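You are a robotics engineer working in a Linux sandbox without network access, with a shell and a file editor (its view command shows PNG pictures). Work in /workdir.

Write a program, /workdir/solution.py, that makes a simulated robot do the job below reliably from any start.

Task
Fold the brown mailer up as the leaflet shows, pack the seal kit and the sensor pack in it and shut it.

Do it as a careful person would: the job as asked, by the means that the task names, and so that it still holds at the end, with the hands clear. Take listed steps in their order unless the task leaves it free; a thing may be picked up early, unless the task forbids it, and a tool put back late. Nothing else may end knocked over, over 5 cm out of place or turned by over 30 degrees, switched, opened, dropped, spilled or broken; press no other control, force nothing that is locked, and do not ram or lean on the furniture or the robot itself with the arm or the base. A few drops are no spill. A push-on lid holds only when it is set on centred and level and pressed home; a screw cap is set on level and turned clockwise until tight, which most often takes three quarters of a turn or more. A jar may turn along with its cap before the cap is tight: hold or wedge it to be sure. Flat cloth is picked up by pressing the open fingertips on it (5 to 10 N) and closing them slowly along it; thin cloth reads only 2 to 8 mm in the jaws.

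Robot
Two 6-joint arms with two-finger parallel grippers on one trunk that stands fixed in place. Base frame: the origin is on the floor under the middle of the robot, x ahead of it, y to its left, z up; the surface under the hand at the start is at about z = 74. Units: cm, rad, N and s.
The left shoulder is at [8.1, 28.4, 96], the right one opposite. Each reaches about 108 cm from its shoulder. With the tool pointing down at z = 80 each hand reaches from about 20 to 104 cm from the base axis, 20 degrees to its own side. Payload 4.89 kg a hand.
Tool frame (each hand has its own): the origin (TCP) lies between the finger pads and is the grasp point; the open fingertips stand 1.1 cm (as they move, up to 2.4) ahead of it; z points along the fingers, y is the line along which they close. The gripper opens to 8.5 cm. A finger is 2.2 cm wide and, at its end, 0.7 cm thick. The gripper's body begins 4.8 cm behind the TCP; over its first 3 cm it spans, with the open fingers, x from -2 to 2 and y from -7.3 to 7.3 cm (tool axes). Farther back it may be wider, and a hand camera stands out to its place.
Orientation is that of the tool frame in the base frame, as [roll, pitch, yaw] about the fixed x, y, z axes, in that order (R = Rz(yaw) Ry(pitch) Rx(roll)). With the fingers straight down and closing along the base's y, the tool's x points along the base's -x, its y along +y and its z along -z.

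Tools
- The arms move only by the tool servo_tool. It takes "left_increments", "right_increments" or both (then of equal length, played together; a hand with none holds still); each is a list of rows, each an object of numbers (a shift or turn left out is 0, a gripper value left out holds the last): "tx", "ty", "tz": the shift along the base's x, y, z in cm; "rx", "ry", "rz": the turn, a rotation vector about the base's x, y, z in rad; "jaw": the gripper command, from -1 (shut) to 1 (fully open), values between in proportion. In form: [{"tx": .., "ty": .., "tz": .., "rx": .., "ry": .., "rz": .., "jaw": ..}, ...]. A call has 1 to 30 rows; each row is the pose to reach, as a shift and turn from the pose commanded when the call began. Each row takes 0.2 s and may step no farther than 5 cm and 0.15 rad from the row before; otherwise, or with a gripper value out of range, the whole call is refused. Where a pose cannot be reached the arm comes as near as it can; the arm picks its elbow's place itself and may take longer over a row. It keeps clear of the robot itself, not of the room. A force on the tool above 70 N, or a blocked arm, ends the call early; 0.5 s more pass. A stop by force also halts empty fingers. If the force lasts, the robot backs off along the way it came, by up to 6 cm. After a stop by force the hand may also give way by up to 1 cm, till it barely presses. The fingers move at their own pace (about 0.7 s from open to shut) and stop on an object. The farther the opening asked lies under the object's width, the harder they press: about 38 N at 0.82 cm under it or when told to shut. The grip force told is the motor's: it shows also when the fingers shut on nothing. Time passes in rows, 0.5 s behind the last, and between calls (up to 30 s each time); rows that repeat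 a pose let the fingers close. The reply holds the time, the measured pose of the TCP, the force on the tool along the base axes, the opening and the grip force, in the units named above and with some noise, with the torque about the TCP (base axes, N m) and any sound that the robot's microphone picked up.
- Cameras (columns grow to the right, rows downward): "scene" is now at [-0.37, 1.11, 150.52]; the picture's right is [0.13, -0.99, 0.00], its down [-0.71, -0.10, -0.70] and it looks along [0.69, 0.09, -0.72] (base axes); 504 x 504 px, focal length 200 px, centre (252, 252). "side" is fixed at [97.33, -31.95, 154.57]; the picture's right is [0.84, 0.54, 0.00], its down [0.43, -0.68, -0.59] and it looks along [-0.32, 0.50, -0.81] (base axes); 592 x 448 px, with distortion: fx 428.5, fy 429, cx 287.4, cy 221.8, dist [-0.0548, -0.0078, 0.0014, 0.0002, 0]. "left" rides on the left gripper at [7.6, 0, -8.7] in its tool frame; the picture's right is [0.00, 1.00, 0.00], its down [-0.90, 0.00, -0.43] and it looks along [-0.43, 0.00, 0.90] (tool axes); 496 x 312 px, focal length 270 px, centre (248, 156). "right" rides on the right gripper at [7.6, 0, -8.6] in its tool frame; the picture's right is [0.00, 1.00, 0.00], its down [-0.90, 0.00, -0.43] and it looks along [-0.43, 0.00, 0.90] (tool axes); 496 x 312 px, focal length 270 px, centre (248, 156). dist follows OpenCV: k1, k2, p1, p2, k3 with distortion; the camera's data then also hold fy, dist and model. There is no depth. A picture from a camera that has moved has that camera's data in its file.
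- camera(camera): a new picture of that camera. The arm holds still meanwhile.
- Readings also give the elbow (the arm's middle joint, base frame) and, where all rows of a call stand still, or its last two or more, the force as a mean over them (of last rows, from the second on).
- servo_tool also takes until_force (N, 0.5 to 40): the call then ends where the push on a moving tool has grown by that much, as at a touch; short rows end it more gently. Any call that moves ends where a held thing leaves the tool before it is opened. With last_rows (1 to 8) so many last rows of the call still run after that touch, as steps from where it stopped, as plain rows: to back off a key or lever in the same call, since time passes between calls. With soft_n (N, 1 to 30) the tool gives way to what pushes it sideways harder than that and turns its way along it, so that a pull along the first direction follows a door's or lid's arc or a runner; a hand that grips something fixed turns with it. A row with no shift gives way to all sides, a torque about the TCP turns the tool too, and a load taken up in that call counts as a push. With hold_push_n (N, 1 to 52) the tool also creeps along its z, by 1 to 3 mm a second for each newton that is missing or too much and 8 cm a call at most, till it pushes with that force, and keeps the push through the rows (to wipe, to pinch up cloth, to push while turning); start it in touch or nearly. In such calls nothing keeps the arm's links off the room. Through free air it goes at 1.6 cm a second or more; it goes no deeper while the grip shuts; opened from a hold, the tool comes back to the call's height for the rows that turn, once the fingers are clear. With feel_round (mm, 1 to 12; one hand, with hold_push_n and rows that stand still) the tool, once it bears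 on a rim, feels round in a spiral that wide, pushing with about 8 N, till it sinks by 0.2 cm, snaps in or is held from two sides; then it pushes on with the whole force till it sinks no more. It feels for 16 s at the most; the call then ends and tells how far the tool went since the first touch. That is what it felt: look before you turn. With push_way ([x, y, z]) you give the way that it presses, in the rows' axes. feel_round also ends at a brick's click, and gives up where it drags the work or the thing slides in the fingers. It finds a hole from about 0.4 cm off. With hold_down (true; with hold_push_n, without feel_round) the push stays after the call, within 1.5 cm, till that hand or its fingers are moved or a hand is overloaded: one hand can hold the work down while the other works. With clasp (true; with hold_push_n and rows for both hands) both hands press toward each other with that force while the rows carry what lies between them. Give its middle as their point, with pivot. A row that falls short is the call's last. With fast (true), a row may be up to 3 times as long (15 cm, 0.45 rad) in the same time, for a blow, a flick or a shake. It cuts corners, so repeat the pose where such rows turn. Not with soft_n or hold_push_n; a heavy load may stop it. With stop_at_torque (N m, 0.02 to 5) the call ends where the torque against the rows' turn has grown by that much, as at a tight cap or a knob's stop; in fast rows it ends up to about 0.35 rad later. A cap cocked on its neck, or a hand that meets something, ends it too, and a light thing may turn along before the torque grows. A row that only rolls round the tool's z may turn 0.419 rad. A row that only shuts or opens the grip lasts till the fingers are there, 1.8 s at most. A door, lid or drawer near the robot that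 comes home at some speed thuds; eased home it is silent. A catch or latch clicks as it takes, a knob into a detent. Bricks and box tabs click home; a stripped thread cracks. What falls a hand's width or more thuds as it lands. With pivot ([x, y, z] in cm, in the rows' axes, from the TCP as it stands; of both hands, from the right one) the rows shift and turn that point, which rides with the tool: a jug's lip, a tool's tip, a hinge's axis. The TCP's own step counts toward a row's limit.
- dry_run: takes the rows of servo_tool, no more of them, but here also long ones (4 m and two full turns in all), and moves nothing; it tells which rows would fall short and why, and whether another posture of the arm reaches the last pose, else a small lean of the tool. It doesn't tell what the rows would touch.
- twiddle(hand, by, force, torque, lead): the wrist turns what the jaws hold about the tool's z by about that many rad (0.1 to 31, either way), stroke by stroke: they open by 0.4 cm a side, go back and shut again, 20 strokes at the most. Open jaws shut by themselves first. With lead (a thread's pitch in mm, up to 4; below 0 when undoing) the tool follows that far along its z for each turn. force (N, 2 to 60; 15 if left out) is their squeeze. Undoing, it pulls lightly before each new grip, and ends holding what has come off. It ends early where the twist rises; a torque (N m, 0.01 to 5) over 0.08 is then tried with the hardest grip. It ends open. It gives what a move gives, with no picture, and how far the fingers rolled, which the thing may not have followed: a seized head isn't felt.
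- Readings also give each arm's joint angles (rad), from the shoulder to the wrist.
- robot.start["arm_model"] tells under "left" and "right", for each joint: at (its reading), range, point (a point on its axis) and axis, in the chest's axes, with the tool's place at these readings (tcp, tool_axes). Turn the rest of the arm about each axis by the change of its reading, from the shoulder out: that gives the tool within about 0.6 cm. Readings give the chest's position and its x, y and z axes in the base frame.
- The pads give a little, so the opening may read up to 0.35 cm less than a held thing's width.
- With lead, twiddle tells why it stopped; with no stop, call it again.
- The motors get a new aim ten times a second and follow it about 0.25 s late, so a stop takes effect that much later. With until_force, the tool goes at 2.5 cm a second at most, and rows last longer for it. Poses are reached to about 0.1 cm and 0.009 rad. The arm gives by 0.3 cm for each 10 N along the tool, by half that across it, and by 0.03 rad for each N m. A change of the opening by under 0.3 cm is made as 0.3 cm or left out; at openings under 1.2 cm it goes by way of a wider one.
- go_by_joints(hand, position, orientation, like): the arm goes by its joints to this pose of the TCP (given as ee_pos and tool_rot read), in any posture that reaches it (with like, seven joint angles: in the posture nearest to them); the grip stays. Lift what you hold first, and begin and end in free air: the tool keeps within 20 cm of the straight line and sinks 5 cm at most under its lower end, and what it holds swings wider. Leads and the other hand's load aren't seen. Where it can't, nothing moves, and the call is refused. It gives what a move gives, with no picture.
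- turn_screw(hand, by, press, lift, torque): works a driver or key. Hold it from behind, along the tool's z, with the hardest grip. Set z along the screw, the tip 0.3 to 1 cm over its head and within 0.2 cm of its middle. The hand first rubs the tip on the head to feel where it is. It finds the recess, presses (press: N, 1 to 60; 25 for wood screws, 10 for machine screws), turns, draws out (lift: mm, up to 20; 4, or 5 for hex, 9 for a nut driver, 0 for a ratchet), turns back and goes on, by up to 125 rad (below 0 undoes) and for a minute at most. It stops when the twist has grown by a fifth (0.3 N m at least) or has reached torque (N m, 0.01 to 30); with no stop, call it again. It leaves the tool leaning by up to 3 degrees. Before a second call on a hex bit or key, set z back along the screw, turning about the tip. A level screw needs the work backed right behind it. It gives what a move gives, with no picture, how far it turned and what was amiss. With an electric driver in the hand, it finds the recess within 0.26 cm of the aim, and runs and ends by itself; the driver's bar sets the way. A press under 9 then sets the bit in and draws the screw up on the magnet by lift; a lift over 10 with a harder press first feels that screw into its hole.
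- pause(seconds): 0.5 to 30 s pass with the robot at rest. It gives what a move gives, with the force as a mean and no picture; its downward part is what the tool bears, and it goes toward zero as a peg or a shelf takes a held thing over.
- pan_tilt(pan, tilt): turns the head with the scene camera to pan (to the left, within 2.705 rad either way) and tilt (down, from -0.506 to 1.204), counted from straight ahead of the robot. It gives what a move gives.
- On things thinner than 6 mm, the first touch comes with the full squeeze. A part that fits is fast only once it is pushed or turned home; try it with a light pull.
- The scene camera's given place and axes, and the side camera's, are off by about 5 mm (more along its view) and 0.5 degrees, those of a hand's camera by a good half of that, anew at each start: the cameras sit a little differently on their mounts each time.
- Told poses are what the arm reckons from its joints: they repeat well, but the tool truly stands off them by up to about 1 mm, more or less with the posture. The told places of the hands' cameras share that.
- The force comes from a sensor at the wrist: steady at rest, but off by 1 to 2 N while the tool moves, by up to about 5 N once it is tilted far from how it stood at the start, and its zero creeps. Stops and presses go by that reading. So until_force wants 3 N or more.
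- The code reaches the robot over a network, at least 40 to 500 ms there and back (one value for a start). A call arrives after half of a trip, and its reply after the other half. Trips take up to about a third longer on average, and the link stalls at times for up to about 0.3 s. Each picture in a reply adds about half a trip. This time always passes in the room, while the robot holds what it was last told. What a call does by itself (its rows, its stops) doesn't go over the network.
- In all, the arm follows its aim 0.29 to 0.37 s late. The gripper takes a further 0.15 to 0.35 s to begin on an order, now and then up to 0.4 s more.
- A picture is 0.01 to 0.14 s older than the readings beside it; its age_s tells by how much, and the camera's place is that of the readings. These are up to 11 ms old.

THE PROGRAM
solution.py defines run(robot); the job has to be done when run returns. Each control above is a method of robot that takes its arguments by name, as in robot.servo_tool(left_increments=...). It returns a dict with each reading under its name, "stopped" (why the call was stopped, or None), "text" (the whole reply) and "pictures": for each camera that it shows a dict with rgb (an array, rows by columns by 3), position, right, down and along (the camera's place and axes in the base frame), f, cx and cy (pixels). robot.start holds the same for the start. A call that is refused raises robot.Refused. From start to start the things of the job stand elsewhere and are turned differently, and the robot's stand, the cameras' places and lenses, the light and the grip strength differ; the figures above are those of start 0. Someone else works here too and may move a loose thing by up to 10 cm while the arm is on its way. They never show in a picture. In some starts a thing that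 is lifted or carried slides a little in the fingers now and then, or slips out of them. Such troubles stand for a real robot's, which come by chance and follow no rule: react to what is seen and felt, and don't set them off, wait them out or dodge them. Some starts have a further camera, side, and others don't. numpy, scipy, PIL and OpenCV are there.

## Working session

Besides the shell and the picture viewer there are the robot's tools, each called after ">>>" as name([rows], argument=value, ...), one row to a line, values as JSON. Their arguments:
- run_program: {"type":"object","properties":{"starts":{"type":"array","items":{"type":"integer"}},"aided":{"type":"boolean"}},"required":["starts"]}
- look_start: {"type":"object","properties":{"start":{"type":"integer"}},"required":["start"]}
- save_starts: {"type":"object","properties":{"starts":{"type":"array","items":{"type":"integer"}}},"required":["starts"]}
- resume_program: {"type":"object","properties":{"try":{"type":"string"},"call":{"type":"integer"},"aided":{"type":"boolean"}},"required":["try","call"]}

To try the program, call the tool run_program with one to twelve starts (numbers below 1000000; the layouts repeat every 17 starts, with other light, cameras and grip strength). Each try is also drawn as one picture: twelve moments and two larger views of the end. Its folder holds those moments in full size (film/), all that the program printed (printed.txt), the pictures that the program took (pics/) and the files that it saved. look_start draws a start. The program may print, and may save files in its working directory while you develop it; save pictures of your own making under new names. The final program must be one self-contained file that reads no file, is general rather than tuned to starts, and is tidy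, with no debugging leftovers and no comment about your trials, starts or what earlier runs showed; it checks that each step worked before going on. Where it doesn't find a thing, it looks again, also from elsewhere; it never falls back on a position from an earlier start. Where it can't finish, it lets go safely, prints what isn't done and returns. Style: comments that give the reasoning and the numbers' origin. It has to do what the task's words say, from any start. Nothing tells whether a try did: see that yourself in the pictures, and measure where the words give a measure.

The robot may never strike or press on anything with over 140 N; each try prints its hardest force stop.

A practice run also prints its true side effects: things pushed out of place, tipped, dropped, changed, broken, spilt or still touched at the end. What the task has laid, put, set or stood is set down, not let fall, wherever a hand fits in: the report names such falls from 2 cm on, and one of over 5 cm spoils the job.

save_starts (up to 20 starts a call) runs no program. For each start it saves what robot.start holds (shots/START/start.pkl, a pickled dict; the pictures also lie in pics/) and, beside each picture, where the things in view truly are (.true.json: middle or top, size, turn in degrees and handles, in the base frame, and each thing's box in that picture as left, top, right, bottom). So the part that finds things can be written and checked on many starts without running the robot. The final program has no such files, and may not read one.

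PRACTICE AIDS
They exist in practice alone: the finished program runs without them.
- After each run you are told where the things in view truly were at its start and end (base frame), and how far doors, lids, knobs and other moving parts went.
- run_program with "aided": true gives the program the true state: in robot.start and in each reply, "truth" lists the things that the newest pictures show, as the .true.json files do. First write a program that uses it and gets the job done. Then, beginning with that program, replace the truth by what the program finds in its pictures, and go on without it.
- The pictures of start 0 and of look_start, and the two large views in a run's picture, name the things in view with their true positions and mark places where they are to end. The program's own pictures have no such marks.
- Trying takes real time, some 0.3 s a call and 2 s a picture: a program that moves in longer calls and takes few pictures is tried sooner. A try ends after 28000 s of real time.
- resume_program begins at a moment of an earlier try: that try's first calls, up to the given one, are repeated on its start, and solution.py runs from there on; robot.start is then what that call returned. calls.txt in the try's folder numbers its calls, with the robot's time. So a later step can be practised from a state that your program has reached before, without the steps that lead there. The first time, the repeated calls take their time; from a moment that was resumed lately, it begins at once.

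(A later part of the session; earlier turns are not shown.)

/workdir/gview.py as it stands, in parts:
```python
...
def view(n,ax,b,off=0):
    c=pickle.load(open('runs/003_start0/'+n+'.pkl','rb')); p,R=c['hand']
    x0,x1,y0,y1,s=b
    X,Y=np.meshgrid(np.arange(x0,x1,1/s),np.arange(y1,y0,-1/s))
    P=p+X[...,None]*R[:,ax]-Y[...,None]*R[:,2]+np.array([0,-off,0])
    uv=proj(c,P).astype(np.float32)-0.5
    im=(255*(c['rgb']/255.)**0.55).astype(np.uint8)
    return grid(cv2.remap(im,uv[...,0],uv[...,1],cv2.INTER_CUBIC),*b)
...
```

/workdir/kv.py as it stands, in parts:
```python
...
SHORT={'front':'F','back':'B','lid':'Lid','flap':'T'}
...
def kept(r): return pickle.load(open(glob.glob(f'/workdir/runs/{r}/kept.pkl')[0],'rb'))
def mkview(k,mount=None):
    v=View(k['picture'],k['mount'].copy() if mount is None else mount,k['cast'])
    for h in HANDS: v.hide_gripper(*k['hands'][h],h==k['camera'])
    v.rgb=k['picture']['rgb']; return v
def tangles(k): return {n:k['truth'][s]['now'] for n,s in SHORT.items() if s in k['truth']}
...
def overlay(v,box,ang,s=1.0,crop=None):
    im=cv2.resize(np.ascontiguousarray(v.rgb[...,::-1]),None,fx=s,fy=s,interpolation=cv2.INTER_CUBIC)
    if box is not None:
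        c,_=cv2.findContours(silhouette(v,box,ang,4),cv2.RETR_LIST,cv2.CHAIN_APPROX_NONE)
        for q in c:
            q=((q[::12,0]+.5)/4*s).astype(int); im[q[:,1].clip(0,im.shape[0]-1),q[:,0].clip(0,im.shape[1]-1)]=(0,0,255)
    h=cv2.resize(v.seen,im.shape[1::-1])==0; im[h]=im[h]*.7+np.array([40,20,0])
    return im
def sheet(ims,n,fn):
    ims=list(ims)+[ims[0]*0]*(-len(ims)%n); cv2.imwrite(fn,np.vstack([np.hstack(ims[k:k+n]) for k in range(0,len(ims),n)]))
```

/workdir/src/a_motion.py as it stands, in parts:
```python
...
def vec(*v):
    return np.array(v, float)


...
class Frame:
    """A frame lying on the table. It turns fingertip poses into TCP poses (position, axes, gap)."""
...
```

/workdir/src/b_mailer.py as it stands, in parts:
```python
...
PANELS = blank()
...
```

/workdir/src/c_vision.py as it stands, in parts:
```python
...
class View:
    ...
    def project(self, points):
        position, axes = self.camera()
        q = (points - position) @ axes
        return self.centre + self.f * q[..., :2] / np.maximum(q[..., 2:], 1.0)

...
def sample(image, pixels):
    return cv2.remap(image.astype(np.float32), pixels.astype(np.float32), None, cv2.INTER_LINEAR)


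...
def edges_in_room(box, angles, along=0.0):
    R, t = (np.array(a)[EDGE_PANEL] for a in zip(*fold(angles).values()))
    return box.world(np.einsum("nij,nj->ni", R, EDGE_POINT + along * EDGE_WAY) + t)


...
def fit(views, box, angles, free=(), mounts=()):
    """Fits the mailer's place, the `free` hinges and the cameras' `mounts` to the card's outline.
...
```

View /workdir/start0/pics/000_side.png

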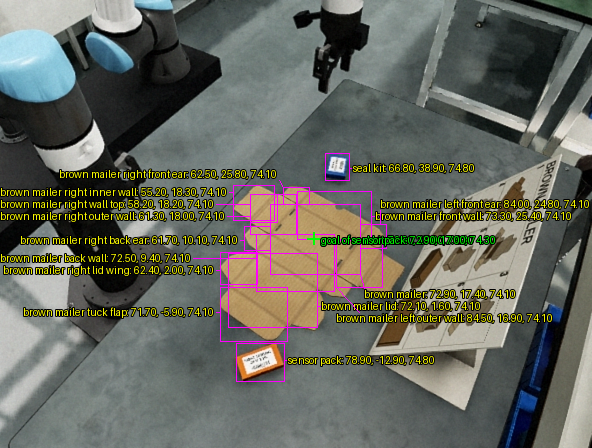

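View /workdir/my/leaf1.png

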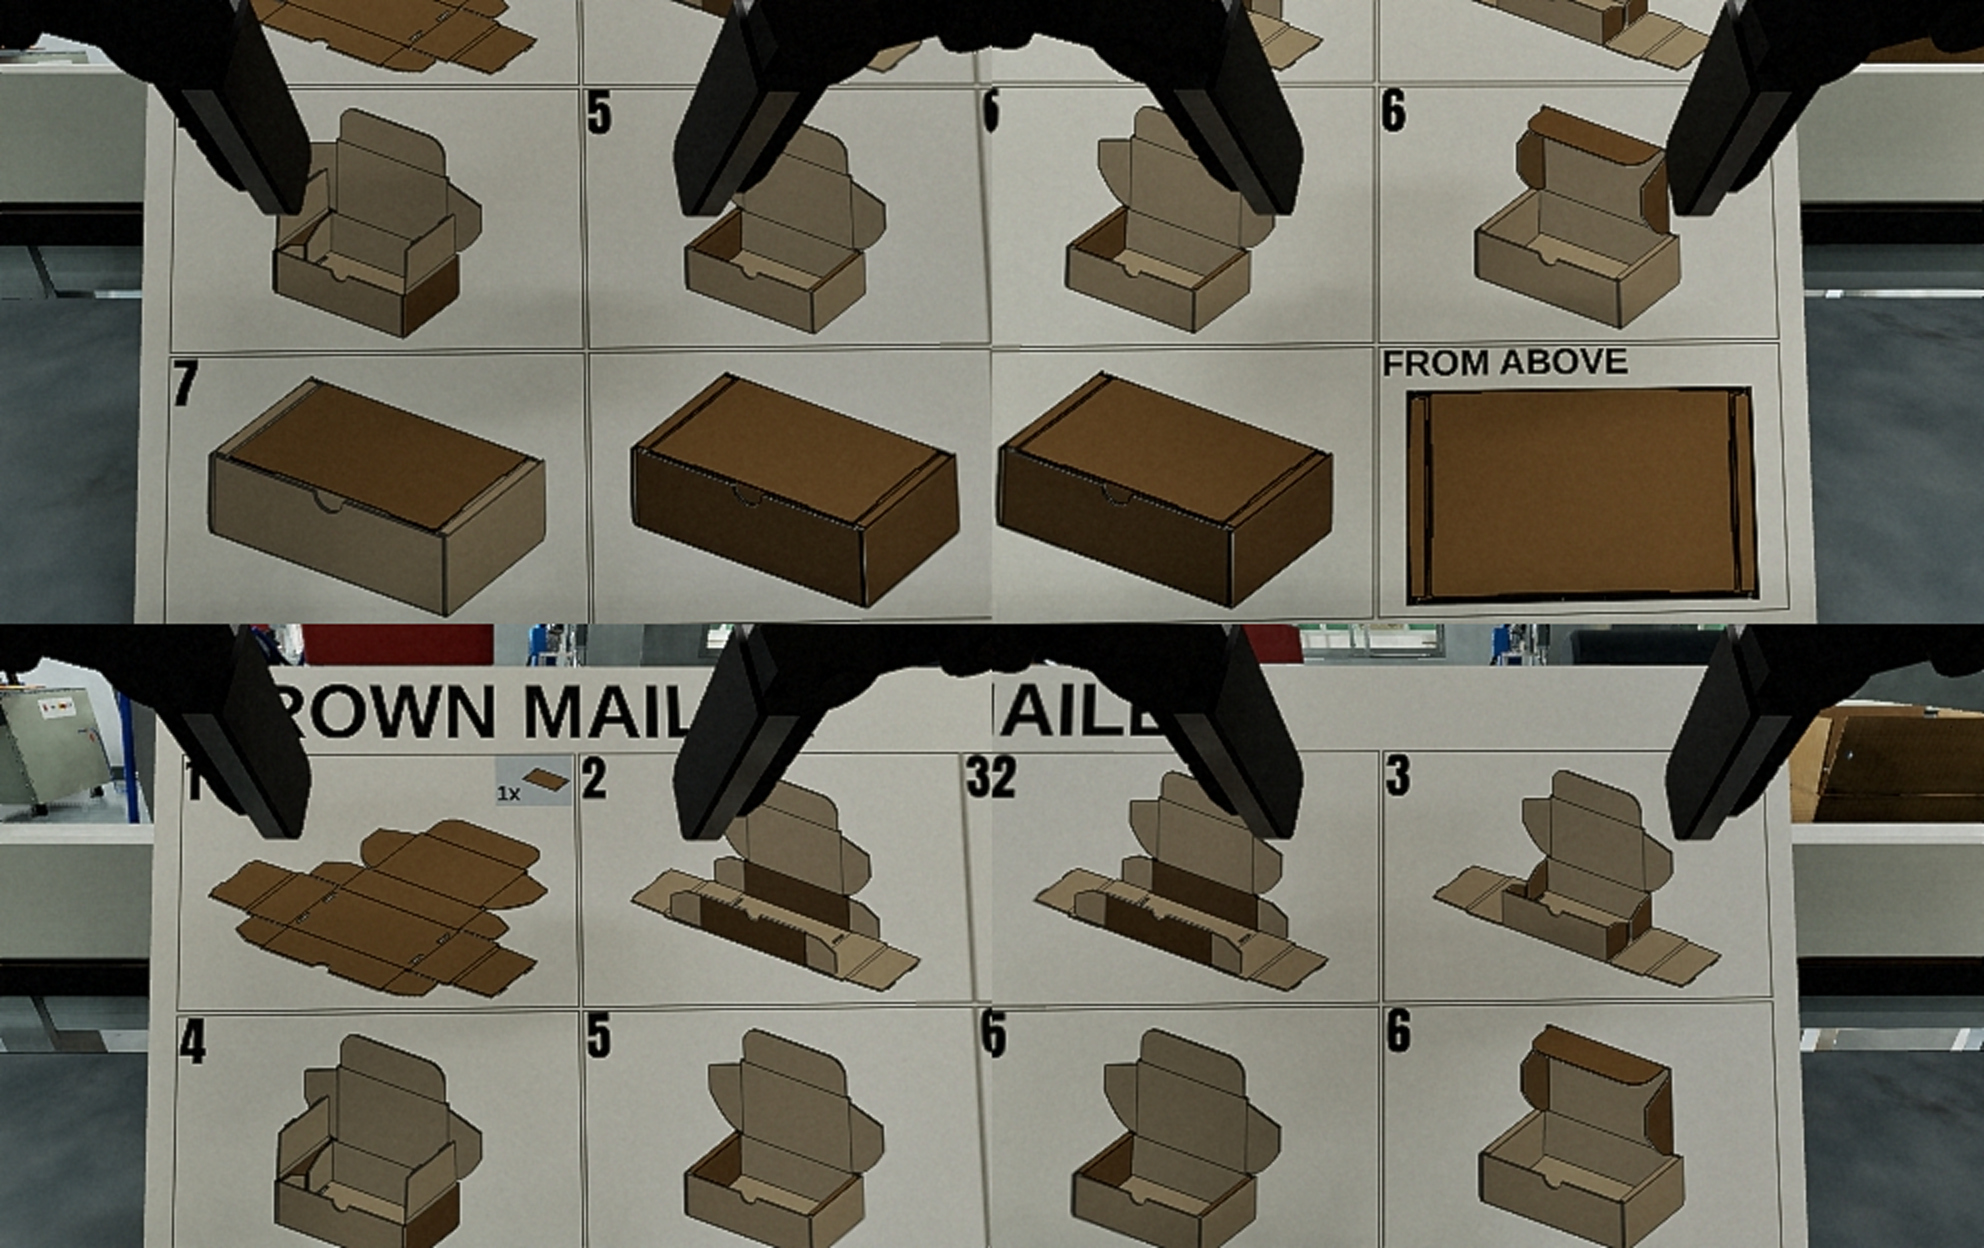

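```bash
cd /workdir && cat runs/027_start2/printed.txt | cut -c1-190 | head -80; cat runs/028_start2/printed.txt | cut -c1-190; cat sim.py | head -40; cat fake.py
```

```text
3 SEEN t783 [74.4 -2.7] -89.9 err [-0.03  0.07] 0.5 q0.96 lW90/86 lI90/94 rW90/84 rI90/95
8 seal kit [92.1 40.9] 0 True err [ 0.07 -0.09] 0 z74.8
11 gripped 4.92 12.0 M[74.3, -2.7, 74.1] -90.0 lG7 lfe89? lbe89 lO90 lW86 lI94 rfe89 rbe89 rO90 rW84 rI95
14 in hand [ 0.04 -0.1   1.15] True True M[74.3, -2.7, 74.1] -90.0 F89 B89 lG7 lfe89 lbe89 lO90 lW86 lI94 rfe89? rbe89? rO90? rW84 rI95
14 seal kit [74.8 -1. ] 0 True err [ 0.08 -0.1 ] 0 z82.0
16 set down 0.01 M[74.3, -2.7, 74.1] -90.0 F89 B89 lG7? lfe89 lbe89 lO90 lW86 lI94 rfe89? rbe89 rO90 rW84 rI95
24 seal kit [-4.   0.4] 1 True err [-0.06 -0.11] 0 z75.1
24 sensor pack not seen
29 sensor pack [ 92. -41.] 0 True err [-0.   -0.07] 0 z74.8
32 gripped 4.33 13.2 M[74.3, -2.7, 74.1] -90.0 F89? B89 lG7 lfe89 lbe89? lO90 lW86 lI94? rfe89 rbe89 rO90 rW84 rI95
35 in hand [ 0.02 -0.02  1.15] True True M[74.3, -2.7, 74.1] -90.0 F89 B89 lG7? lfe89? lbe89? lO90? lW86 lI94 rfe89 rbe89 rO90 rW84 rI95
35 sensor pack [74.7 -5. ] 0 True err [ 0.   -0.05] 0 z82.0
37 set down 0.02 M[74.3, -2.7, 74.1] -90.0 F89 B89 lG7? lfe89? lbe89 lO90 lW86 lI94 rfe89 rbe89 rO90 rW84 rI95
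42 seal kit [-4.   0.4] 2 True err [-0.01 -0.03] 1 z75.1
42 sensor pack [2.3 0.4] 180 True err [ 0.05 -0.06] -0 z75.1
42 == pack M[74.3, -2.7, 74.1] -90.0 F89 B89 lG7 lfe89? lbe89? lO90? lW86 lI94? rfe89 rbe89 rO90 rW84 rI95
45 SEEN t868 [74.4 -2.6] -89.8 err [-0.05  0.1 ] 0.2 q0.97 lW90/86 lI90/94 rW90/84 rI90/95
48 rim r[ 8.92 -0.79  5.74] F[ 1.  -5.5 30.2] M[0.1 0. ] -0 F89 B89 lG7? rG-2 lfe89? lbe89? lO90? lW86 lI94 rfe89 rbe89 rO90 rW84 rI95
51 wing 60 l[-10.37   3.08   9.17] F[1.3 2.3 1.6] M[-0.  -0.2] 2 F89? B89? lG51 rG-7 lfe89 lbe90 lO90 lW86 lI94 rfe89 rbe90 rO90 rW84 rI95
52 wing 130 l[-6.8   1.99  9.21] F[-1.4  0.7  0.4] M[-0.  -0.2] 2 tilt1 F89? B89? lG128 rG-3 lfe89? lbe90 lO90 lW86 lI94 rfe90 rbe90 rO90 rW84 rI95
53 wing 165 l[-4.93  3.25  9.2 ] F[-0.9 -0.1 -1. ] M[-0.  -0.1] 2 F89? B89? Lid-3 lG163 rG-2 lfe89? lbe89 lO90 lW86 lI94 rfe89 rbe89 rO90 rW84 rI95
56 wing off l[-14.09   2.69  11.16] F[2.9 0.9 1.1] M[0.1 0.1] 1 F89 B89? Lid-2 lG94 lfe89? lbe89 lO90 lW86 lI94? rfe89 rbe89 rO90 rW84 rI95
57 ht; 62 SEEN t922 [74.5 -2.7] -88.7 err [0.08 0.14] 0.3 q1.00 lW90/86 lI90/94 rW90/84 rI90/95
65 rim l[-8.93 -0.76  5.61] F[-0.1 -2.4 26.3] M[0.  0.1] -0 F90 B89 lG94 lfe90 lbe90 lO90 lW86 lI94 rfe89? rbe89? rO90? rW84 rI95
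68 wing 60 r[10.34  3.01  9.13] F[ 2.6  0.9 -2. ] M[ 0. -0.] -1 tilt1 F90? B89? lG94 rG47 lfe90 lbe90 lO90 lW86 lI94 rfe89 rbe90 rO90 rW84 rI95
69 wing 130 r[6.77 1.85 9.11] F[ 3.6 -1.1 -0.4] M[ 0. -0.] -1 F90? B89? lG94 rG129 lfe90 lbe90 lO90 lW86 lI94 rfe89? rbe90 rO90 rW84 rI95
70 wing 165 r[4.99 3.25 9.09] F[ 2.8 -2.1 -0.9] M[ 0. -0.] -1 F90? B89? Lid-2 lG94 rG162 lfe90 lbe90 lO90 lW86 lI94 rfe89? rbe89 rO90 rW84 rI95
73 wing off r[14.03  2.64 11.09] F[ 0.4 -0.9 -1.6] M[0.  0.1] -1 F90 B89? Lid-2? lG94 rG96 lfe90 lbe90 lO90 lW86 lI94 rfe89? rbe89 rO90 rW84 rI95
75 SEEN t972 [74.7 -2.6] -90.5 err [-0.08  0.1 ] -0.5 q1.00 lW90/86 lI90/94 rW90/84 rI90/95
78 flap held 0.30 r[ 1.05  5.2  16.46] F[ 2.2 -0.9  1.4] M[ 0.1 -0.1] 0 F90 B90 lG94 rG96 lfe90 lbe90 lO90 lW86 lI94 rfe89? rbe89? rO90? rW84 rI95?
79 flap 50 r[ 1.    5.61 16.49] F[ 0.1 -2.8 -1.5] M[0.3 0. ] -1 tilt1 F90 B88 Lid-2 T43 lG94 rG96 lfe90 lbe90 lO90 lW86 lI94 rfe89? rbe89? rO90? rW84 rI95?
80 flap 100 r[ 1.15  6.69 15.79] F[ 6.8 -1.6  3. ] M[0.3 0. ] 0 F90 B87 Lid-8 T92 lG94 rG96 lfe89 lbe89 lO90 lW86 lI94 rfe89? rbe89? rO90? rW84 rI95?
84 flap off r[ 1.05  1.78 21.24] F[ 2.4 -0.1 -1.2] M[0.3 0.1] 0 F90 B89 T44 lG94 rG96 lfe89 lbe89 lO90 lW86 lI93 rfe89? rbe89? rO90? rW84 rI95?
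86 SEEN t1000 [74.9 -2.8] -90.7 err [-0.13  0.07] -0.5 q1.00 lW90/86 lI90/93 rW90/84 rI90/95
88 tuck 8 70 r[ 0.05  2.69 16.23] F[0.9 0.2 1.2] M[ 0.1 -0.1] 1 F90 B91 Lid11 T64 lG94 rG96 lfe89 lbe90 lO90 lW86 lI93 rfe89? rbe89? rO90? rW84 rI95?
89 tuck 22 95 r[ 0.07  0.42 13.6 ] F[ 1.8 -1.9  4.5] M[ 0.1 -0.1] 1 F90 B91 Lid25 T90 lG94 rG96 lfe89 lbe90 lO90 lW86 lI93 rfe89? rbe89? rO90? rW84 rI95?
90 tuck 34 111 r[ 0.08 -0.59 11.44] F[ 2.4 -3.7  5.3] M[ 0.1 -0.1] 1 F90 B91 Lid37 T109 lG94 rG96 lfe89 lbe90 lO90 lW86 lI93 rfe89? rbe89? rO90? rW84 rI95?
91 tuck 50 113 r[ 0.02 -1.82  9.5 ] F[ 1.7 -2.5  2.4] M[ 0.1 -0.1] 1 F90 B91 Lid49 T112 lG94 rG96 lfe89 lbe90 lO90 lW86 lI93 rfe89? rbe89? rO90? rW84 rI95?
92 tuck 60 113 r[ 0.   -2.42  8.26] F[ 2.9 -2.3  1.6] M[ 0.1 -0.1] 1 F90 B91 Lid58 T111 lG94 rG96 lfe89 lbe90 lO90 lW86 lI93 rfe89? rbe89? rO90? rW84 rI95?
93 tuck 67 111 r[ 0.03 -2.79  7.34] F[ 2.1 -0.6  1.3] M[ 0.1 -0.1] 1 F90 B91? Lid65 T109 lG94 rG96 lfe89 lbe90 lO90 lW86 lI93 rfe89 rbe89? rO90? rW84 rI95?
94 opened r[ 0.03 -4.42  6.28] F[2.9 1.1 1.7] M[ 0.1 -0.1] 1 F89 B91? Lid65 T64 lG94 rG96 lfe90 lbe90 lO90 lW86 lI93 rfe89 rbe89? rO90? rW84 rI95?
95 lid 75 r[ 0.03 -4.72  5.45] F[ 2.8 -0.7  2.5] M[ 0.1 -0.1] 1 F89 B91? Lid73 T64 lG94 rG96 lfe90 lbe90 lO90 lW86 lI93 rfe89 rbe89? rO90? rW84 rI95?
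96 lid 83 r[ 0.04 -4.91  4.55] F[ 2.9 -0.1  1.7] M[ 0.1 -0.1] 1 F89 B91? Lid81 T64 lG94 rG96 lfe90 lbe90 lO90 lW86 lI93 rfe89 rbe89? rO90? rW84 rI95?
97 lid 88 r[ 0.02 -4.96  4.15] F[ 3.3 -0.1  4.6] M[ 0.1 -0.1] 1 F90 B91? Lid84 T57 lG94 rG96 lfe90 lbe90 lO90 lW86 lI93 rfe90 rbe89? rO90? rW84? rI95
98 lid 91 r[ 0.03 -5.    3.98] F[ 3.4 -0.5  7.8] M[ 0.1 -0.1] 1 F90 B91? Lid85 T52 lG94 rG96 lfe90 lbe90 lO90 lW86 lI93 rfe90 rbe89? rO90? rW84? rI95
99 held r[ 0.02 -5.01  3.93] F[ 3.  -0.1  7. ] M[ 0.1 -0.1] 1 F91 B91? Lid86 T50 lG94 rG96 lfe90 lbe90 lO90 lW86 lI93 rfe90 rbe89? rO90? rW84? rI95
100 lid off r[ 0.05 -5.02  8.51] F[ 2.7  0.  -0.9] M[ 0.1 -0.1] 1 F91 B91? Lid53 T51 lG94 rG96 lfe90 lbe90 lO90 lW86 lI93 rfe90 rbe89? rO90? rW84 rI95?
101 ht; 106 SEEN t1058 [74.8 -2.9] -90.3 err [-0.04  0.02] 0.0 q0.80 F77/91 lO93/90 lW90/86 lI90/93 rW90/84 rI90/95 T90/51 Lid88/53
107 == shut M[74.8, -2.9, 74.1] -90.0 F91? B91? Lid53 T51 lG94 rG96 lfe90 lbe90? lO90 lW86 lI93? rfe90 rbe90 rO90 rW84 rI95
2 tuck 8 70 r[ 0.04  2.75 16.38] F[ 1.1 -0.2  1.4] M[ 0.1 -0.1] 1 F90 B91 Lid10 T63 lG94 rG96 lO90 lW86 lI93 rO90 rW84 rI95
3 tuck 22 95 r[ 0.03  0.48 13.73] F[ 2.1 -2.   5.2] M[ 0.1 -0.1] 1 F90 B91 Lid24 T90 lG94 rG96 lO90 lW86 lI93 rO90 rW84 rI95
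4 tuck 34 111 r[ 0.02 -0.52 11.56] F[ 2.7 -3.2  4.5] M[ 0.1 -0.1] 1 F90 B91 Lid36 T109 lG94 rG96 lO90 lW86 lI93 rO90 rW84 rI95
5 tuck 50 113 r[-0.06 -1.82  9.6 ] F[ 1.7 -2.6  2.3] M[ 0.1 -0.1] 1 F90 B91 Lid48 T112 lG94 rG96 lO90 lW86 lI93 rO90 rW84 rI95
6 tuck 60 113 r[-0.03 -2.39  8.4 ] F[ 3.4 -2.4  2.3] M[ 0.1 -0.1] 1 F90 B91 Lid57 T112 lG94 rG96 lO90 lW86 lI93 rO90 rW84 rI95
7 tuck 67 111 r[-0.04 -2.71  7.44] F[ 2.7 -2.2  1.2] M[ 0.1 -0.1] 1 F90 B91 Lid64 T111 lG94 rG96 lO90 lW86 lI93 rO90 rW84 rI95
8 lid 69 3.4 30 r[-0.03 -2.81  7.43] F[ 1.6 -1.5  3. ] M[ 0.1 -0.1] 1 F90 B91 Lid65 T108 lG94 rG96 lO90 lW86 lI93 rO90 rW84 rI95
9 lid 72 3.4 30 r[-0.04 -3.    7.28] F[ 2.8 -1.1  3.6] M[ 0.1 -0.1] 1 F90 B91 Lid69 T103 lG94 rG96 lO90 lW86 lI93 rO90 rW84 rI95
10 ht; 11 lid 75 3.4 30 r[-0.02 -3.15  7.15] F[1.7 1.2 2.6] M[ 0.1 -0.1] 1 F89 B91 Lid72 T102 lG94 rG96 lO90 lW86 lI93 rO90 rW84 rI95
12 lid 79 3.4 30 r[-0.03 -3.36  6.92] F[ 2.6 -0.3  2.3] M[ 0.1 -0.1] 1 F89 B91 Lid77 T100 lG94 rG96 lO90 lW86 lI93 rO90 rW84 rI95
13 lid 83 3.4 30 r[-0.03 -3.42  6.61] F[ 2.1 -0.7  2.5] M[ 0.1 -0.1] 1 F89 B91 Lid81 T97 lG94 rG96 lO90 lW86 lI93 rO90 rW84 rI95
14 lid 86 3.4 30 r[-0.02 -3.49  6.24] F[1.6 0.6 2.7] M[ 0.1 -0.1] 1 F89 B91 Lid84 T95 lG94 rG96 lO90 lW86 lI93 rO90 rW84 rI95
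15 home r[-0.03 -3.44  5.58] F[ 2.5 -1.6  3.5] M[ 0.1 -0.1] 1 F89 B91 Lid92 T88 lG94 rG96 lO90 lW86 lI93 rO90 rW84 rI95
16 held r[-0.02 -3.48  5.61] F[2.1 0.  2.1] M[ 0.1 -0.1] 1 F89 B91 Lid92 T88 lG94 rG96 lO90 lW86 lI93 rO90 rW84 rI95
17 lid off r[ 0.01 -3.52 10.47] F[ 2.  -0.6 -0.5] M[ 0.1 -0.1] 1 F89 B91 Lid92 T88 lG94 rG96 lO90 lW86 lI93 rO90 rW84 rI95
18 ht; 23 SEEN t1062 [74.8 -2.9] -90.3 err [-0.01  0.04] 0.1 q0.99 lW90/86 lI90/93 rW90/84 rI90/95 Lid88/92
24 end M[74.8, -2.9, 74.1] -90.0 F89 B91 Lid92 T88 lG94 rG96 lO90 lW86 lI93 rO90 rW84 rI95
import glob
exec(''.join(open(p).read() for p in sorted(glob.glob('/workdir/src/[a-z]_*.py'))))
np.set_printoptions(suppress=True,precision=2,linewidth=200)
def _prism(poly,hx,d=0.3):
    poly=np.array(poly,float); out=[]
    lo,hi=poly.min(0),poly.max(0)
    for a,b in zip(poly,np.roll(poly,-1,0)):
        for f in np.linspace(0,1,int(np.linalg.norm(b-a)/d)+2):
            for x in np.linspace(-hx,hx,int(2*hx/d)+2): out.append((x,*(a+f*(b-a))))
    for y in np.arange(lo[0],hi[0],d*1.5):
        for z in np.arange(lo[1],hi[1],d*1.5):
            if cv2.pointPolygonTest(poly.astype(np.float32),(float(y),float(z)),False)>0: out+= [(hx,y,z),(-hx,y,z)]
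    return np.array(out)
_G={}
def gripper(gap):
    k=round(gap,1)
    if k in _G: return _G[k]
    t=tip_ahead(gap); g=gap/2; ky=np.interp(gap,[0,2.1,4.3,8.5],[5.9,6.1,6.3,6.9]); kz=np.interp(gap,[0,4.3,8.5],[-6.2,-7.2,-8.4])
    P={}
    for s,n in ((1,'+'),(-1,'-')):
        m=np.array([1,s,1])
        P['pad'+n]=_prism([(g,t),(g+.7,t),(g+.7,t-3.75),(g,t-3.75)],1.1)*m
        P['fing'+n]=_prism([(g+.7,t-.6),(g+1.25,t-.6),(g+2.9,t-4.4),(g+2.9,t-5.2),(g+.1,t-4.6),(g+.1,t-3.75)],1.3)*m
        P['link'+n]=_prism([(g+2.9,t-4.4),(ky,kz+.4),(ky-.3,kz-.5),(3,-8.5),(3,-6),(g+2,t-5)],1.1)*m
        P['spr'+n]=_prism([(g+.1,t-3.9),(g+1.3,t-3.9),(1.9,-8),(.7,-8)],1.95)*m
    P['palm']=_prism([(1.8,-4.6),(3.7,-7),(3.7,-8.5),(-3.7,-8.5),(-3.7,-7),(-1.8,-4.6)],1.9,0.5)
    a=np.linspace(0,2*np.pi,40); P['body']=np.array([(r*np.cos(b),r*np.sin(b),z) for b in a for z,r in [(-8.2,2.5),(-8.2,3.75)]+[(z,4.0) for z in np.arange(-9,-27,-1.)]])
    P['box']=_prism([(1.6,-7.6),(1.6,-12),(-1.6,-12),(-1.6,-7.6)],1.1,0.5)+[-3.6,0,0]
    P['cam']=_prism([(2.2,-7.8),(2.2,-12),(-2.2,-12),(-2.2,-7.8)],1.6,0.5)+[8.2,0,0]
    _G[k]=P; return P
def pdist(name,pl,Q):
    R,t=pl[name]; q=(Q-t)@R; poly=np.array(PANELS[name][3],float); a=poly; b=np.roll(poly,-1,0)
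    p=q[:,None,:2]; e=b-a; f=np.clip(((p-a)*e).sum(-1)/((e*e).sum(-1)+1e-9),0,1); d=np.linalg.norm(p-a-f[...,None]*e,axis=-1).min(1)
    x,y=q[:,0:1],q[:,1:2]; ins=(((a[:,1]>y)!=(b[:,1]>y))&(x<a[:,0]+(y-a[:,1])*e[:,0]/(e[:,1]+1e-12))).sum(1)%2==1
    dz=np.abs(q[:,2]-CARD/2)-CARD/2
    return np.where(ins,dz,np.hypot(d,np.maximum(dz,0)))
def check(pose,ang,box=None,lim=0.6,skip=()):
    box=box or Frame(); p,R,gap=pose; pl=fold(ang); out=[]
    G={k:box.local(p+v@R.T) for k,v in gripper(gap).items()}
    for n in list(PANELS)+['table']:
"""Runs the job against a robot that only integrates poses; reports reach and clearance."""
import sys
from sim import *
import sim, kin, geo
G=sim.__dict__
def mk(edge,b0,items):
    st=geo.start(0); pose={h:[np.array(st[h+'_ee_pos']),Rotation.from_euler('xyz',st[h+'_tool_rot']).as_matrix(),8.5] for h in HANDS}
    q={h:kin.ARM[h].q0.copy() for h in HANDS}; log={}; 
    class Rb:
        start=st; t=0; n=0
        def reply(s,stop=None):
            r={'stopped':stop}
            for h,(p,R,g) in pose.items(): r.update({h+'_ee_pos':p,h+'_tool_rot':Rotation.from_matrix(R).as_euler('xyz'),h+'_finger_gap':g,h+'_contact_force':[0,0,0],h+'_gripper_force':20})
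            return r
        def pause(s,seconds): s.t+=seconds; return s.reply()
        def servo_tool(s,left_increments=None,right_increments=None,**o):
            inc={'left':left_increments,'right':right_increments}; n=len(left_increments or right_increments); p0={h:list(pose[h]) for h in HANDS}; s.t+=.2*n+.8; s.n+=1
            f=sys._getframe(); names=[]
            while f: names.append(f.f_code.co_name); f=f.f_back
            tag='/'.join([x for x in names if x not in('servo_tool','move','move_both','stay','mk','<module>','travel_both')][:3][::-1])
            if 'touch' in names:
                h='left' if left_increments else 'right'; pose[h][0]=pose[h][0]-(.6 if 'get_under' in names else 1.1)*Z; return s.reply('as much as was asked')
            for k in range(n):
                for h in HANDS:
                    if inc[h]:
                        r=inc[h][k]; pose[h]=[p0[h][0]+[r['tx'],r['ty'],r['tz']],Rotation.from_rotvec([r['rx'],r['ry'],r['rz']]).as_matrix()@p0[h][1],(r['jaw']+1)*4.25]
                        q0=q[h]; q[h],e=kin.ARM[h].ik(pose[h][0],pose[h][1],q[h])
                        if e>.3: log.setdefault((tag,h+' reach'),[]).append(-e)
                        if np.abs(q0-q[h]).max()>.5: log.setdefault((tag,h+' jump'),[]).append(-np.abs(q0-q[h]).max())
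                if k%2==0 or k==n-1:
                    c=kin.clear(q['left'],q['right'],pose['left'][2]/4.25-1,pose['right'][2]/4.25-1)
                    if c[0]<3.5: log.setdefault((tag,f'{c[1]}/{c[2]}'),[]).append(c[0])
                    if ('travel' in names or 'travel_both' in names or 'put_in' in names or 'push_aside' in names) and job.eyes.box:
                        for h in HANDS:
                            if inc[h] and pose[h][0][2]<101:
                                for w in check(pose[h],job.eyes.folds,job.eyes.box,.45).split('; '):
                                    if w: log.setdefault((tag,h+' '+w.rsplit(' ',1)[0]),[]).append(float(w.split()[-1]))
            return s.reply()
    rb=Rb(); job=Job(rb); E=job.eyes; state={'box':Frame(*b0)}
    for n in('LOG','SEEN','ITEM','NEED','KEEP'): G[n]=lambda *a,**k:None
    E.picture=lambda c:c
    def fm(): E.withdraw(*HANDS); E.edge=edge; E.box=state['box']
    E.find_mailer=fm
    G['fit']=lambda v,b,a,*x,**k:(b,a,1.)
    sl=job.folder.slide
    def slide(h,b,g,at): sl(h,b,g,at); state['box']=g
    job.folder.slide=slide
    def fi(v,n,h):
        if v in HANDS and abs(pose[v][2]-ITEMS[n]['size'][1]+.4)<.05: return pose[v][0],0,True
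        return vec(*items[n][:2],h),items[n][2],True
    G['find_item']=fi
    lg=job.packer.let_go
    def let_go(h,n,*a): items[n]=(*pose[h][0][:2],0); lg(h,n,*a)
    job.packer.let_go=let_go
    job.arms.force=lambda h:np.zeros(3) if sys._getframe(1).f_locals.get('free') is None else -20*sys._getframe(1).f_locals['inward']
    for s in job.steps(): s(); print(s.__name__,round(rb.t),rb.n,end='; ')
    print()
    for k,v in log.items(): print('  ',*k,round(min(v),2),len(v))
if __name__=='__main__':
    for i,e in [(int(a.split(':')[0]),float(a.split(':')[1])) for a in sys.argv[1:]]:
        T=geo.truth(i); g=lambda n:(*T[n]['centre'][:2],T[n]['yaw'])
        mk(e,g('brown mailer'),{n:g(n) for n in ITEMS})
```

```bash
cd /workdir && cat > v3.py <<'E'
from kv import *
sim.DIMS=lambda *a:None
K=kept('026_start1')
for i,k in enumerate(K): print(i,k['n'],k['camera'],end=' | ')
sel=[k for k in K if k['n'] in (156,157,179,183,184,216,250,254,255)]
sheet([overlay(mkview(k),None,None,1.3) for k in sel],3,'my/a.png')
E
python3 v3.py
```

```text
0 3 scene | 1 5 left | 2 6 right | 3 8 right | 4 18 left | 5 19 right | 6 21 left | 7 22 right | 8 24 left | 9 25 right | 10 27 left | 11 28 right | 12 30 left | 13 31 right | 14 34 left | 15 35 right | 16 50 scene | 17 52 left | 18 53 right | 19 65 scene | 20 67 left | 21 68 right | 22 78 scene | 23 80 left | 24 81 right | 25 83 left | 26 86 left | 27 89 right | 28 92 right | 29 117 left | 30 118 right | 31 146 left | 32 147 right | 33 156 left | 34 157 right | 35 179 right | 36 183 left | 37 184 right | 38 216 left | 39 250 left | 40 254 left | 41 255 right | 42 295 right | 43 299 left | 44 300 right | 45 302 left | 46 303 right | 47 305 left | 48 311 left | 49 321 left | 50 323 left | 51 324 right | 52 326 left | 53 327 right | 54 329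 left | 55 330 right | 56 332 left | 57 333 right | 58 335 left | 59 336 right | 60 341 right | 61 347 right | 
```

View /workdir/my/a.png

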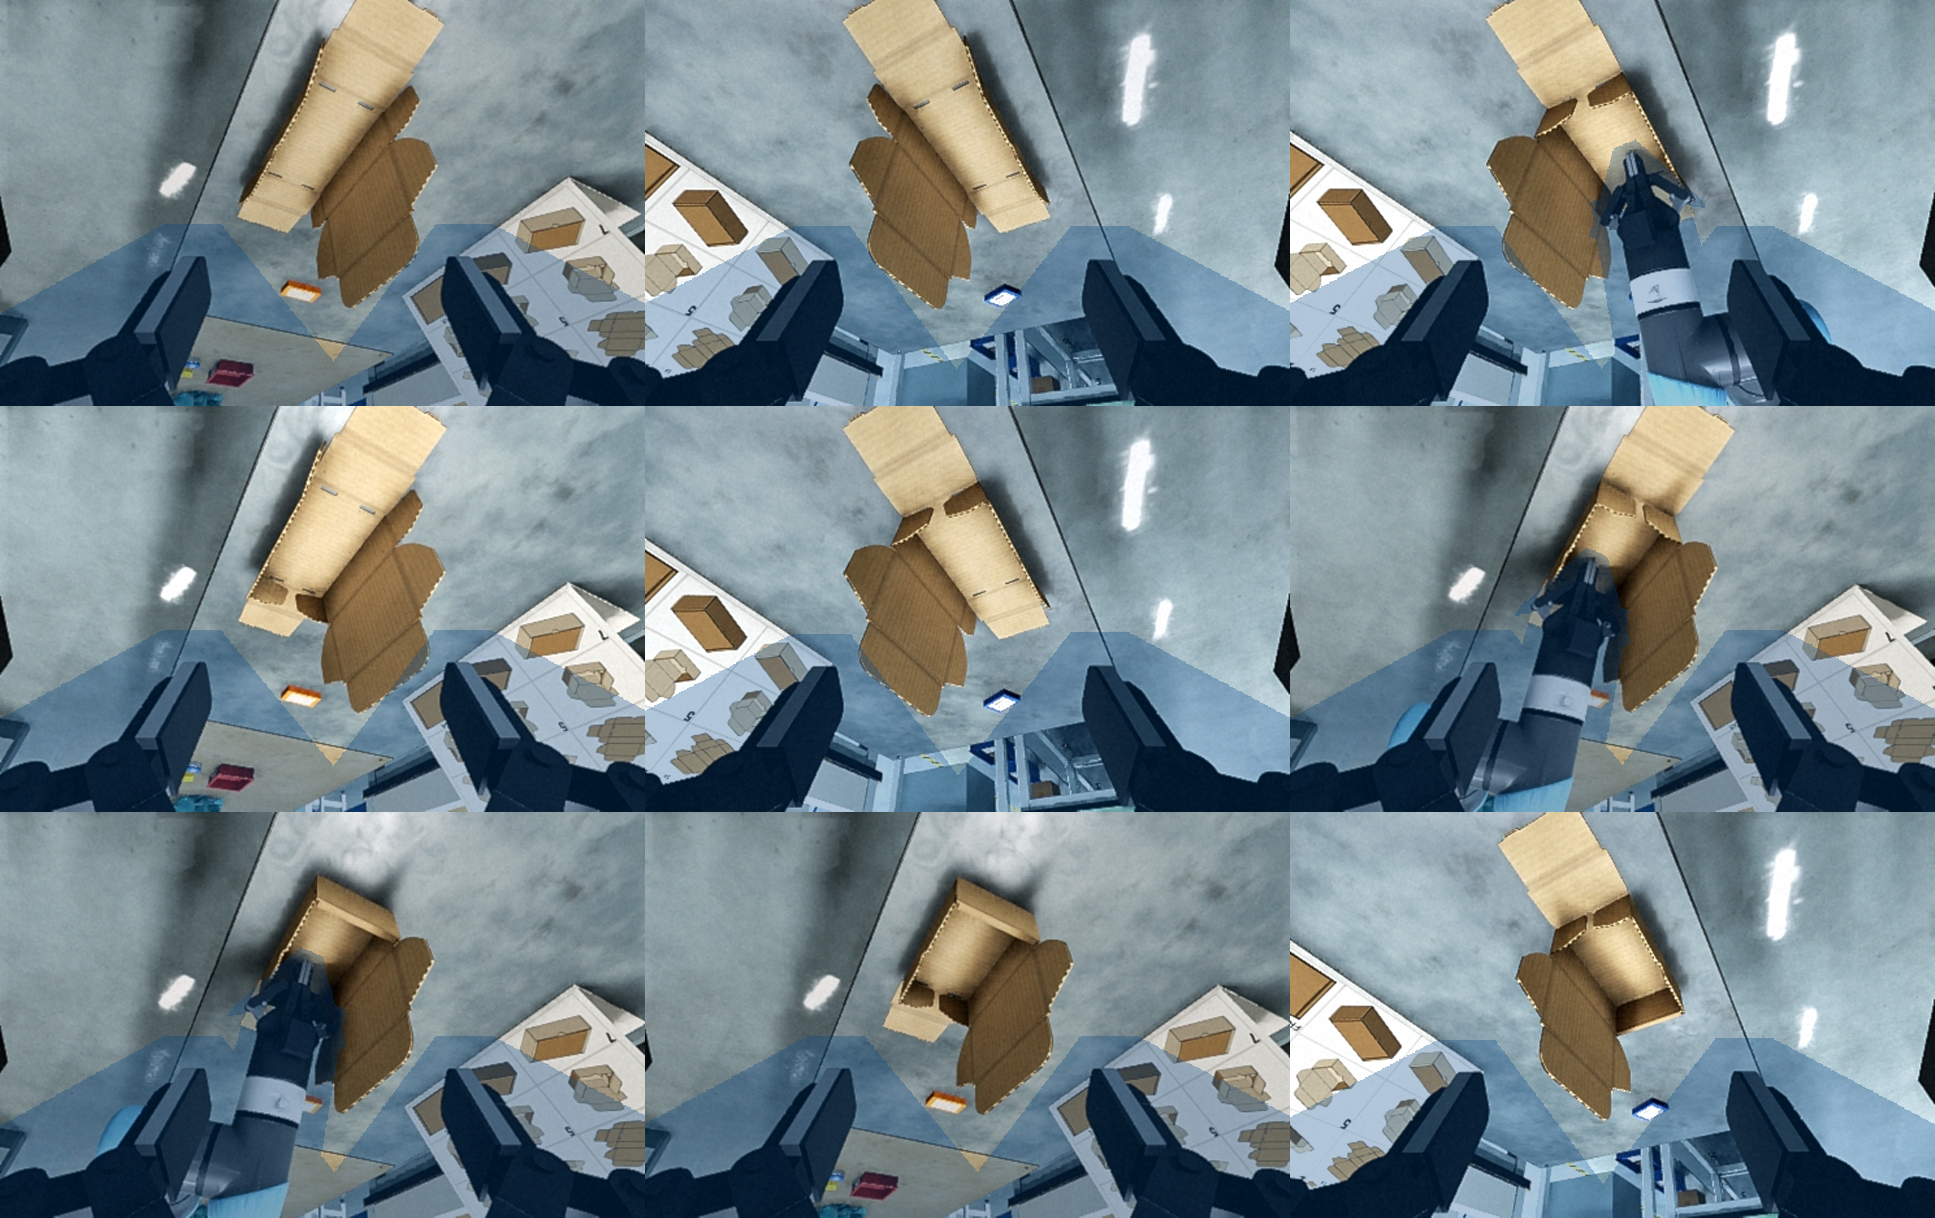

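```bash
cd /workdir && cat > gauge.py <<'E'
from kv import *
import time
sim.DIMS=lambda *a:None
def contrast(view, box, angles, moving):
    """per point contrast across the edges of moving panels"""
    pixels = view.project(edges_in_room(box, angles)[moving])
    way = view.project(edges_in_room(box, angles, 0.1)[moving]) - pixels
    length=np.linalg.norm(way, axis=1, keepdims=True)
    normal = way[:, ::-1] * (1, -1) / np.maximum(length, 1e-6)
    pair = pixels[:, None] + vec(-1.2, 1.2)[:, None] * normal[:, None]
    seen = sample(view.seen, pair).min(axis=1)
    step = np.abs(np.diff(sample(view.loglight, pair))[:,0]) + np.abs(np.diff(sample(view.warmth, pair))[:,0])
    return (seen*(np.tanh(step/A)-B)).sum()
A,B=0.25,0.3
def gauge(views, box, angles, name, lo, hi):
    degs=np.arange(lo,hi+1,2.0)
    moving=np.abs(edges_in_room(box,{**angles,name:lo})-edges_in_room(box,{**angles,name:lo+60})).max(axis=1)>0.8
    sc=np.array([sum(contrast(v,box,{**angles,name:d},moving) for v in views) for d in degs])/moving.sum()
    return degs,sc
RANGE={'front':(0,120),'back':(0,120),'ear':(-20,130),'outer':(0,95),'wing':(-20,130),'flap':(-10,110),'lid':(-20,100),'rim':(0,100)}
def looks(run):
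    K=kept(run); out=[]
    for i,k in enumerate(K):
        if k['camera']=='left' and i+1<len(K) and K[i+1]['camera']=='right' and K[i+1]['n']==k['n']+1 and k['box'] and abs(k['hands']['left'][1][2,2]+np.cos(np.radians(22)))<.02 and abs(k['hands']['right'][1][2,2]+np.cos(np.radians(22)))<.02: out.append((k,K[i+1]))
    return out
if __name__=='__main__':
  import sys
  for run in sys.argv[1:]:
    for ks in looks(run):
        k=ks[-1]
        if not k['folds']: continue
        vs=[mkview(q) for q in ks]
        for v in vs: v.loglight=np.log(v.light+10)
        box,ang,sh=fit(vs,Frame(*k['box']),k['folds'],[n for n in k['folds'] if k['folds'][n]])
        T=tangles(k); s=f"{k['n']} q{sh:.2f} "
        for n in PANELS:
            key=n.split()[-1]
            if key not in RANGE or key=='rim': continue
            if key=='ear' and k['folds'].get(n.split()[0]+' outer'): continue
            if key=='wing' and k['folds'].get('lid'): continue
            d,sc=gauge(vs,box,k['folds'],n,*RANGE[key]); b=sc.argmax(); other=sc[np.abs(d-d[b])>12].max()
            s+=f"{SHORT[n]}{d[b]:.0f}/{T.get(n,np.nan):.0f}({sc[b]-other:.2f}){'!!' if abs(d[b]-T.get(n,d[b]))>8 else ''} "
        print(s)
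E
time python3 gauge.py 026_start1 026_start2 027_start2 028_start2
```

```text
118 q0.99 F84/86(0.14) B0/0(0.31) Lid0/-0(0.42) T2/0(0.87) lfe-12/-8(0.47) lbe0/0(0.51) lG4/0(0.39) lO2/0(0.30) rfe-12/-8(0.74) rbe0/0(0.59) rG4/0(0.73) rO2/0(0.46) 
147 q0.96 F82/86(0.06) B88/85(0.05) Lid-2/1(0.37) T-8/1(0.82)!! lfe-14/-8(0.56) lbe-6/-7(0.65) lG-8/0(0.61)!! lO2/0(0.27) rfe-14/-8(0.42) rbe-8/-7(0.69) rG-6/0(0.91) rO2/0(0.37) 
157 q0.88 F78/86(0.57) B116/82(0.27)!! Lid-8/1(0.42)!! T28/1(0.10)!! lfe-10/-8(0.76) lbe-10/-7(0.62) lG-16/0(0.73)!! lO2/0(0.22) rfe-10/-8(0.87) rbe-10/-7(0.70) rG-18/0(0.71)!! rO2/0(0.25) 
184 q0.94 F76/79(0.76) B116/79(0.09)!! Lid-14/1(0.34)!! T26/1(0.01)!! lfe-16/-8(0.25) lbe-10/-7(0.53) lG-20/0(0.59)!! lO0/0(0.29) rfe90/91(0.06) rbe90/89(0.40) rG-20/0(0.59)!! rO0/0(0.08) 
255 q0.98 F86/88(0.42) B88/88(0.17) Lid0/1(0.38) T2/1(1.03) lG6/6(0.86) lO90/90(0.74) rfe92/91(0.47) rbe88/89(0.69) rG-2/0(0.88) rO0/0(0.00) 
300 q0.97 F86/89(0.35) B90/89(0.30) Lid0/-0(0.32) T4/1(1.11) lG6/6(0.88) lO90/90(0.75) rG2/-1(0.86) rO88/90(0.63) 
98 q0.96 F82/85(0.11) B0/0(0.36) Lid0/-0(0.45) T4/0(0.64) lfe-10/-7(0.53) lbe0/0(0.55) lG2/0(0.38) lO0/0(0.15) rfe-10/-7(0.72) rbe0/0(0.53) rG4/0(0.56) rO2/0(0.43) 
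127 q0.98 F82/85(0.08) B86/85(0.10) Lid-4/1(0.38) T-10/1(0.86)!! lfe-12/-7(0.49) lbe-6/-6(0.42) lG-8/0(0.75)!! lO0/0(0.21) rfe-14/-7(0.36) rbe-4/-6(0.62) rG-6/0(0.77) rO2/0(0.37) 
137 q0.92 F78/85(0.74) B116/81(0.30)!! Lid-10/1(0.35)!! T26/1(0.03)!! lfe-10/-7(0.53) lbe-8/-6(0.61) lG-18/0(0.65)!! lO0/0(0.30) rfe-10/-7(0.61) rbe-6/-6(0.32) rG-16/0(0.64)!! rO2/0(0.27) 
164 q0.95 F76/79(0.63) B116/77(0.18)!! Lid-16/1(0.17)!! T16/1(0.09)!! lfe-6/-7(0.36) lbe-6/-6(0.29) lG-20/0(0.41)!! lO2/0(0.36) rfe88/90(0.03) rbe90/90(0.37) rG-20/0(0.38)!! rO2/0(0.05) 
236 q0.96 F88/88(0.32) B88/88(0.14) Lid0/1(0.14) T0/1(0.95) lG6/7(0.88) lO90/90(0.62) rfe90/90(0.33) rbe90/90(0.58) rG-2/0(0.86) rO0/0(0.01) 
283 q0.95 F88/89(0.21) B90/89(0.29) Lid2/0(0.16) T6/1(0.77) lG10/7(0.95) lO90/90(0.68) rG4/0(0.88) rO88/90(0.57) 
3 q0.96 F88/nan(0.22) B90/nan(0.31) Lid2/0(0.12) T6/1(0.81) lG8/7(0.88) lO90/90(0.67) rG4/0(0.84) rO88/90(0.55) 
45 q0.97 F88/89(0.15) B90/89(0.24) Lid88/0(0.14)!! T6/1(0.93) lG10/7(0.87) lO90/90(0.77) rG4/0(0.82) rO88/90(0.57) 
62 q1.00 F92/90(0.21) B88/89(0.26) Lid0/-2(0.03) T-2/1(1.02) lG98/94(0.31) lO90/90(0.70) rG0/-1(0.83) rO90/90(0.54) 
106 q0.80 F76/91(0.36)!! B104/91(0.13)!! Lid56/53(0.18) T82/51(0.53)!! lO90/90(0.17) rO88/90(0.13) 
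23 q0.99 F86/89(0.35) B92/91(0.28) Lid94/92(0.28) T82/88(0.06) lO90/90(0.66) rO88/90(0.55) 
real	0m31.053s
user	0m31.143s
sys	0m0.092s
```

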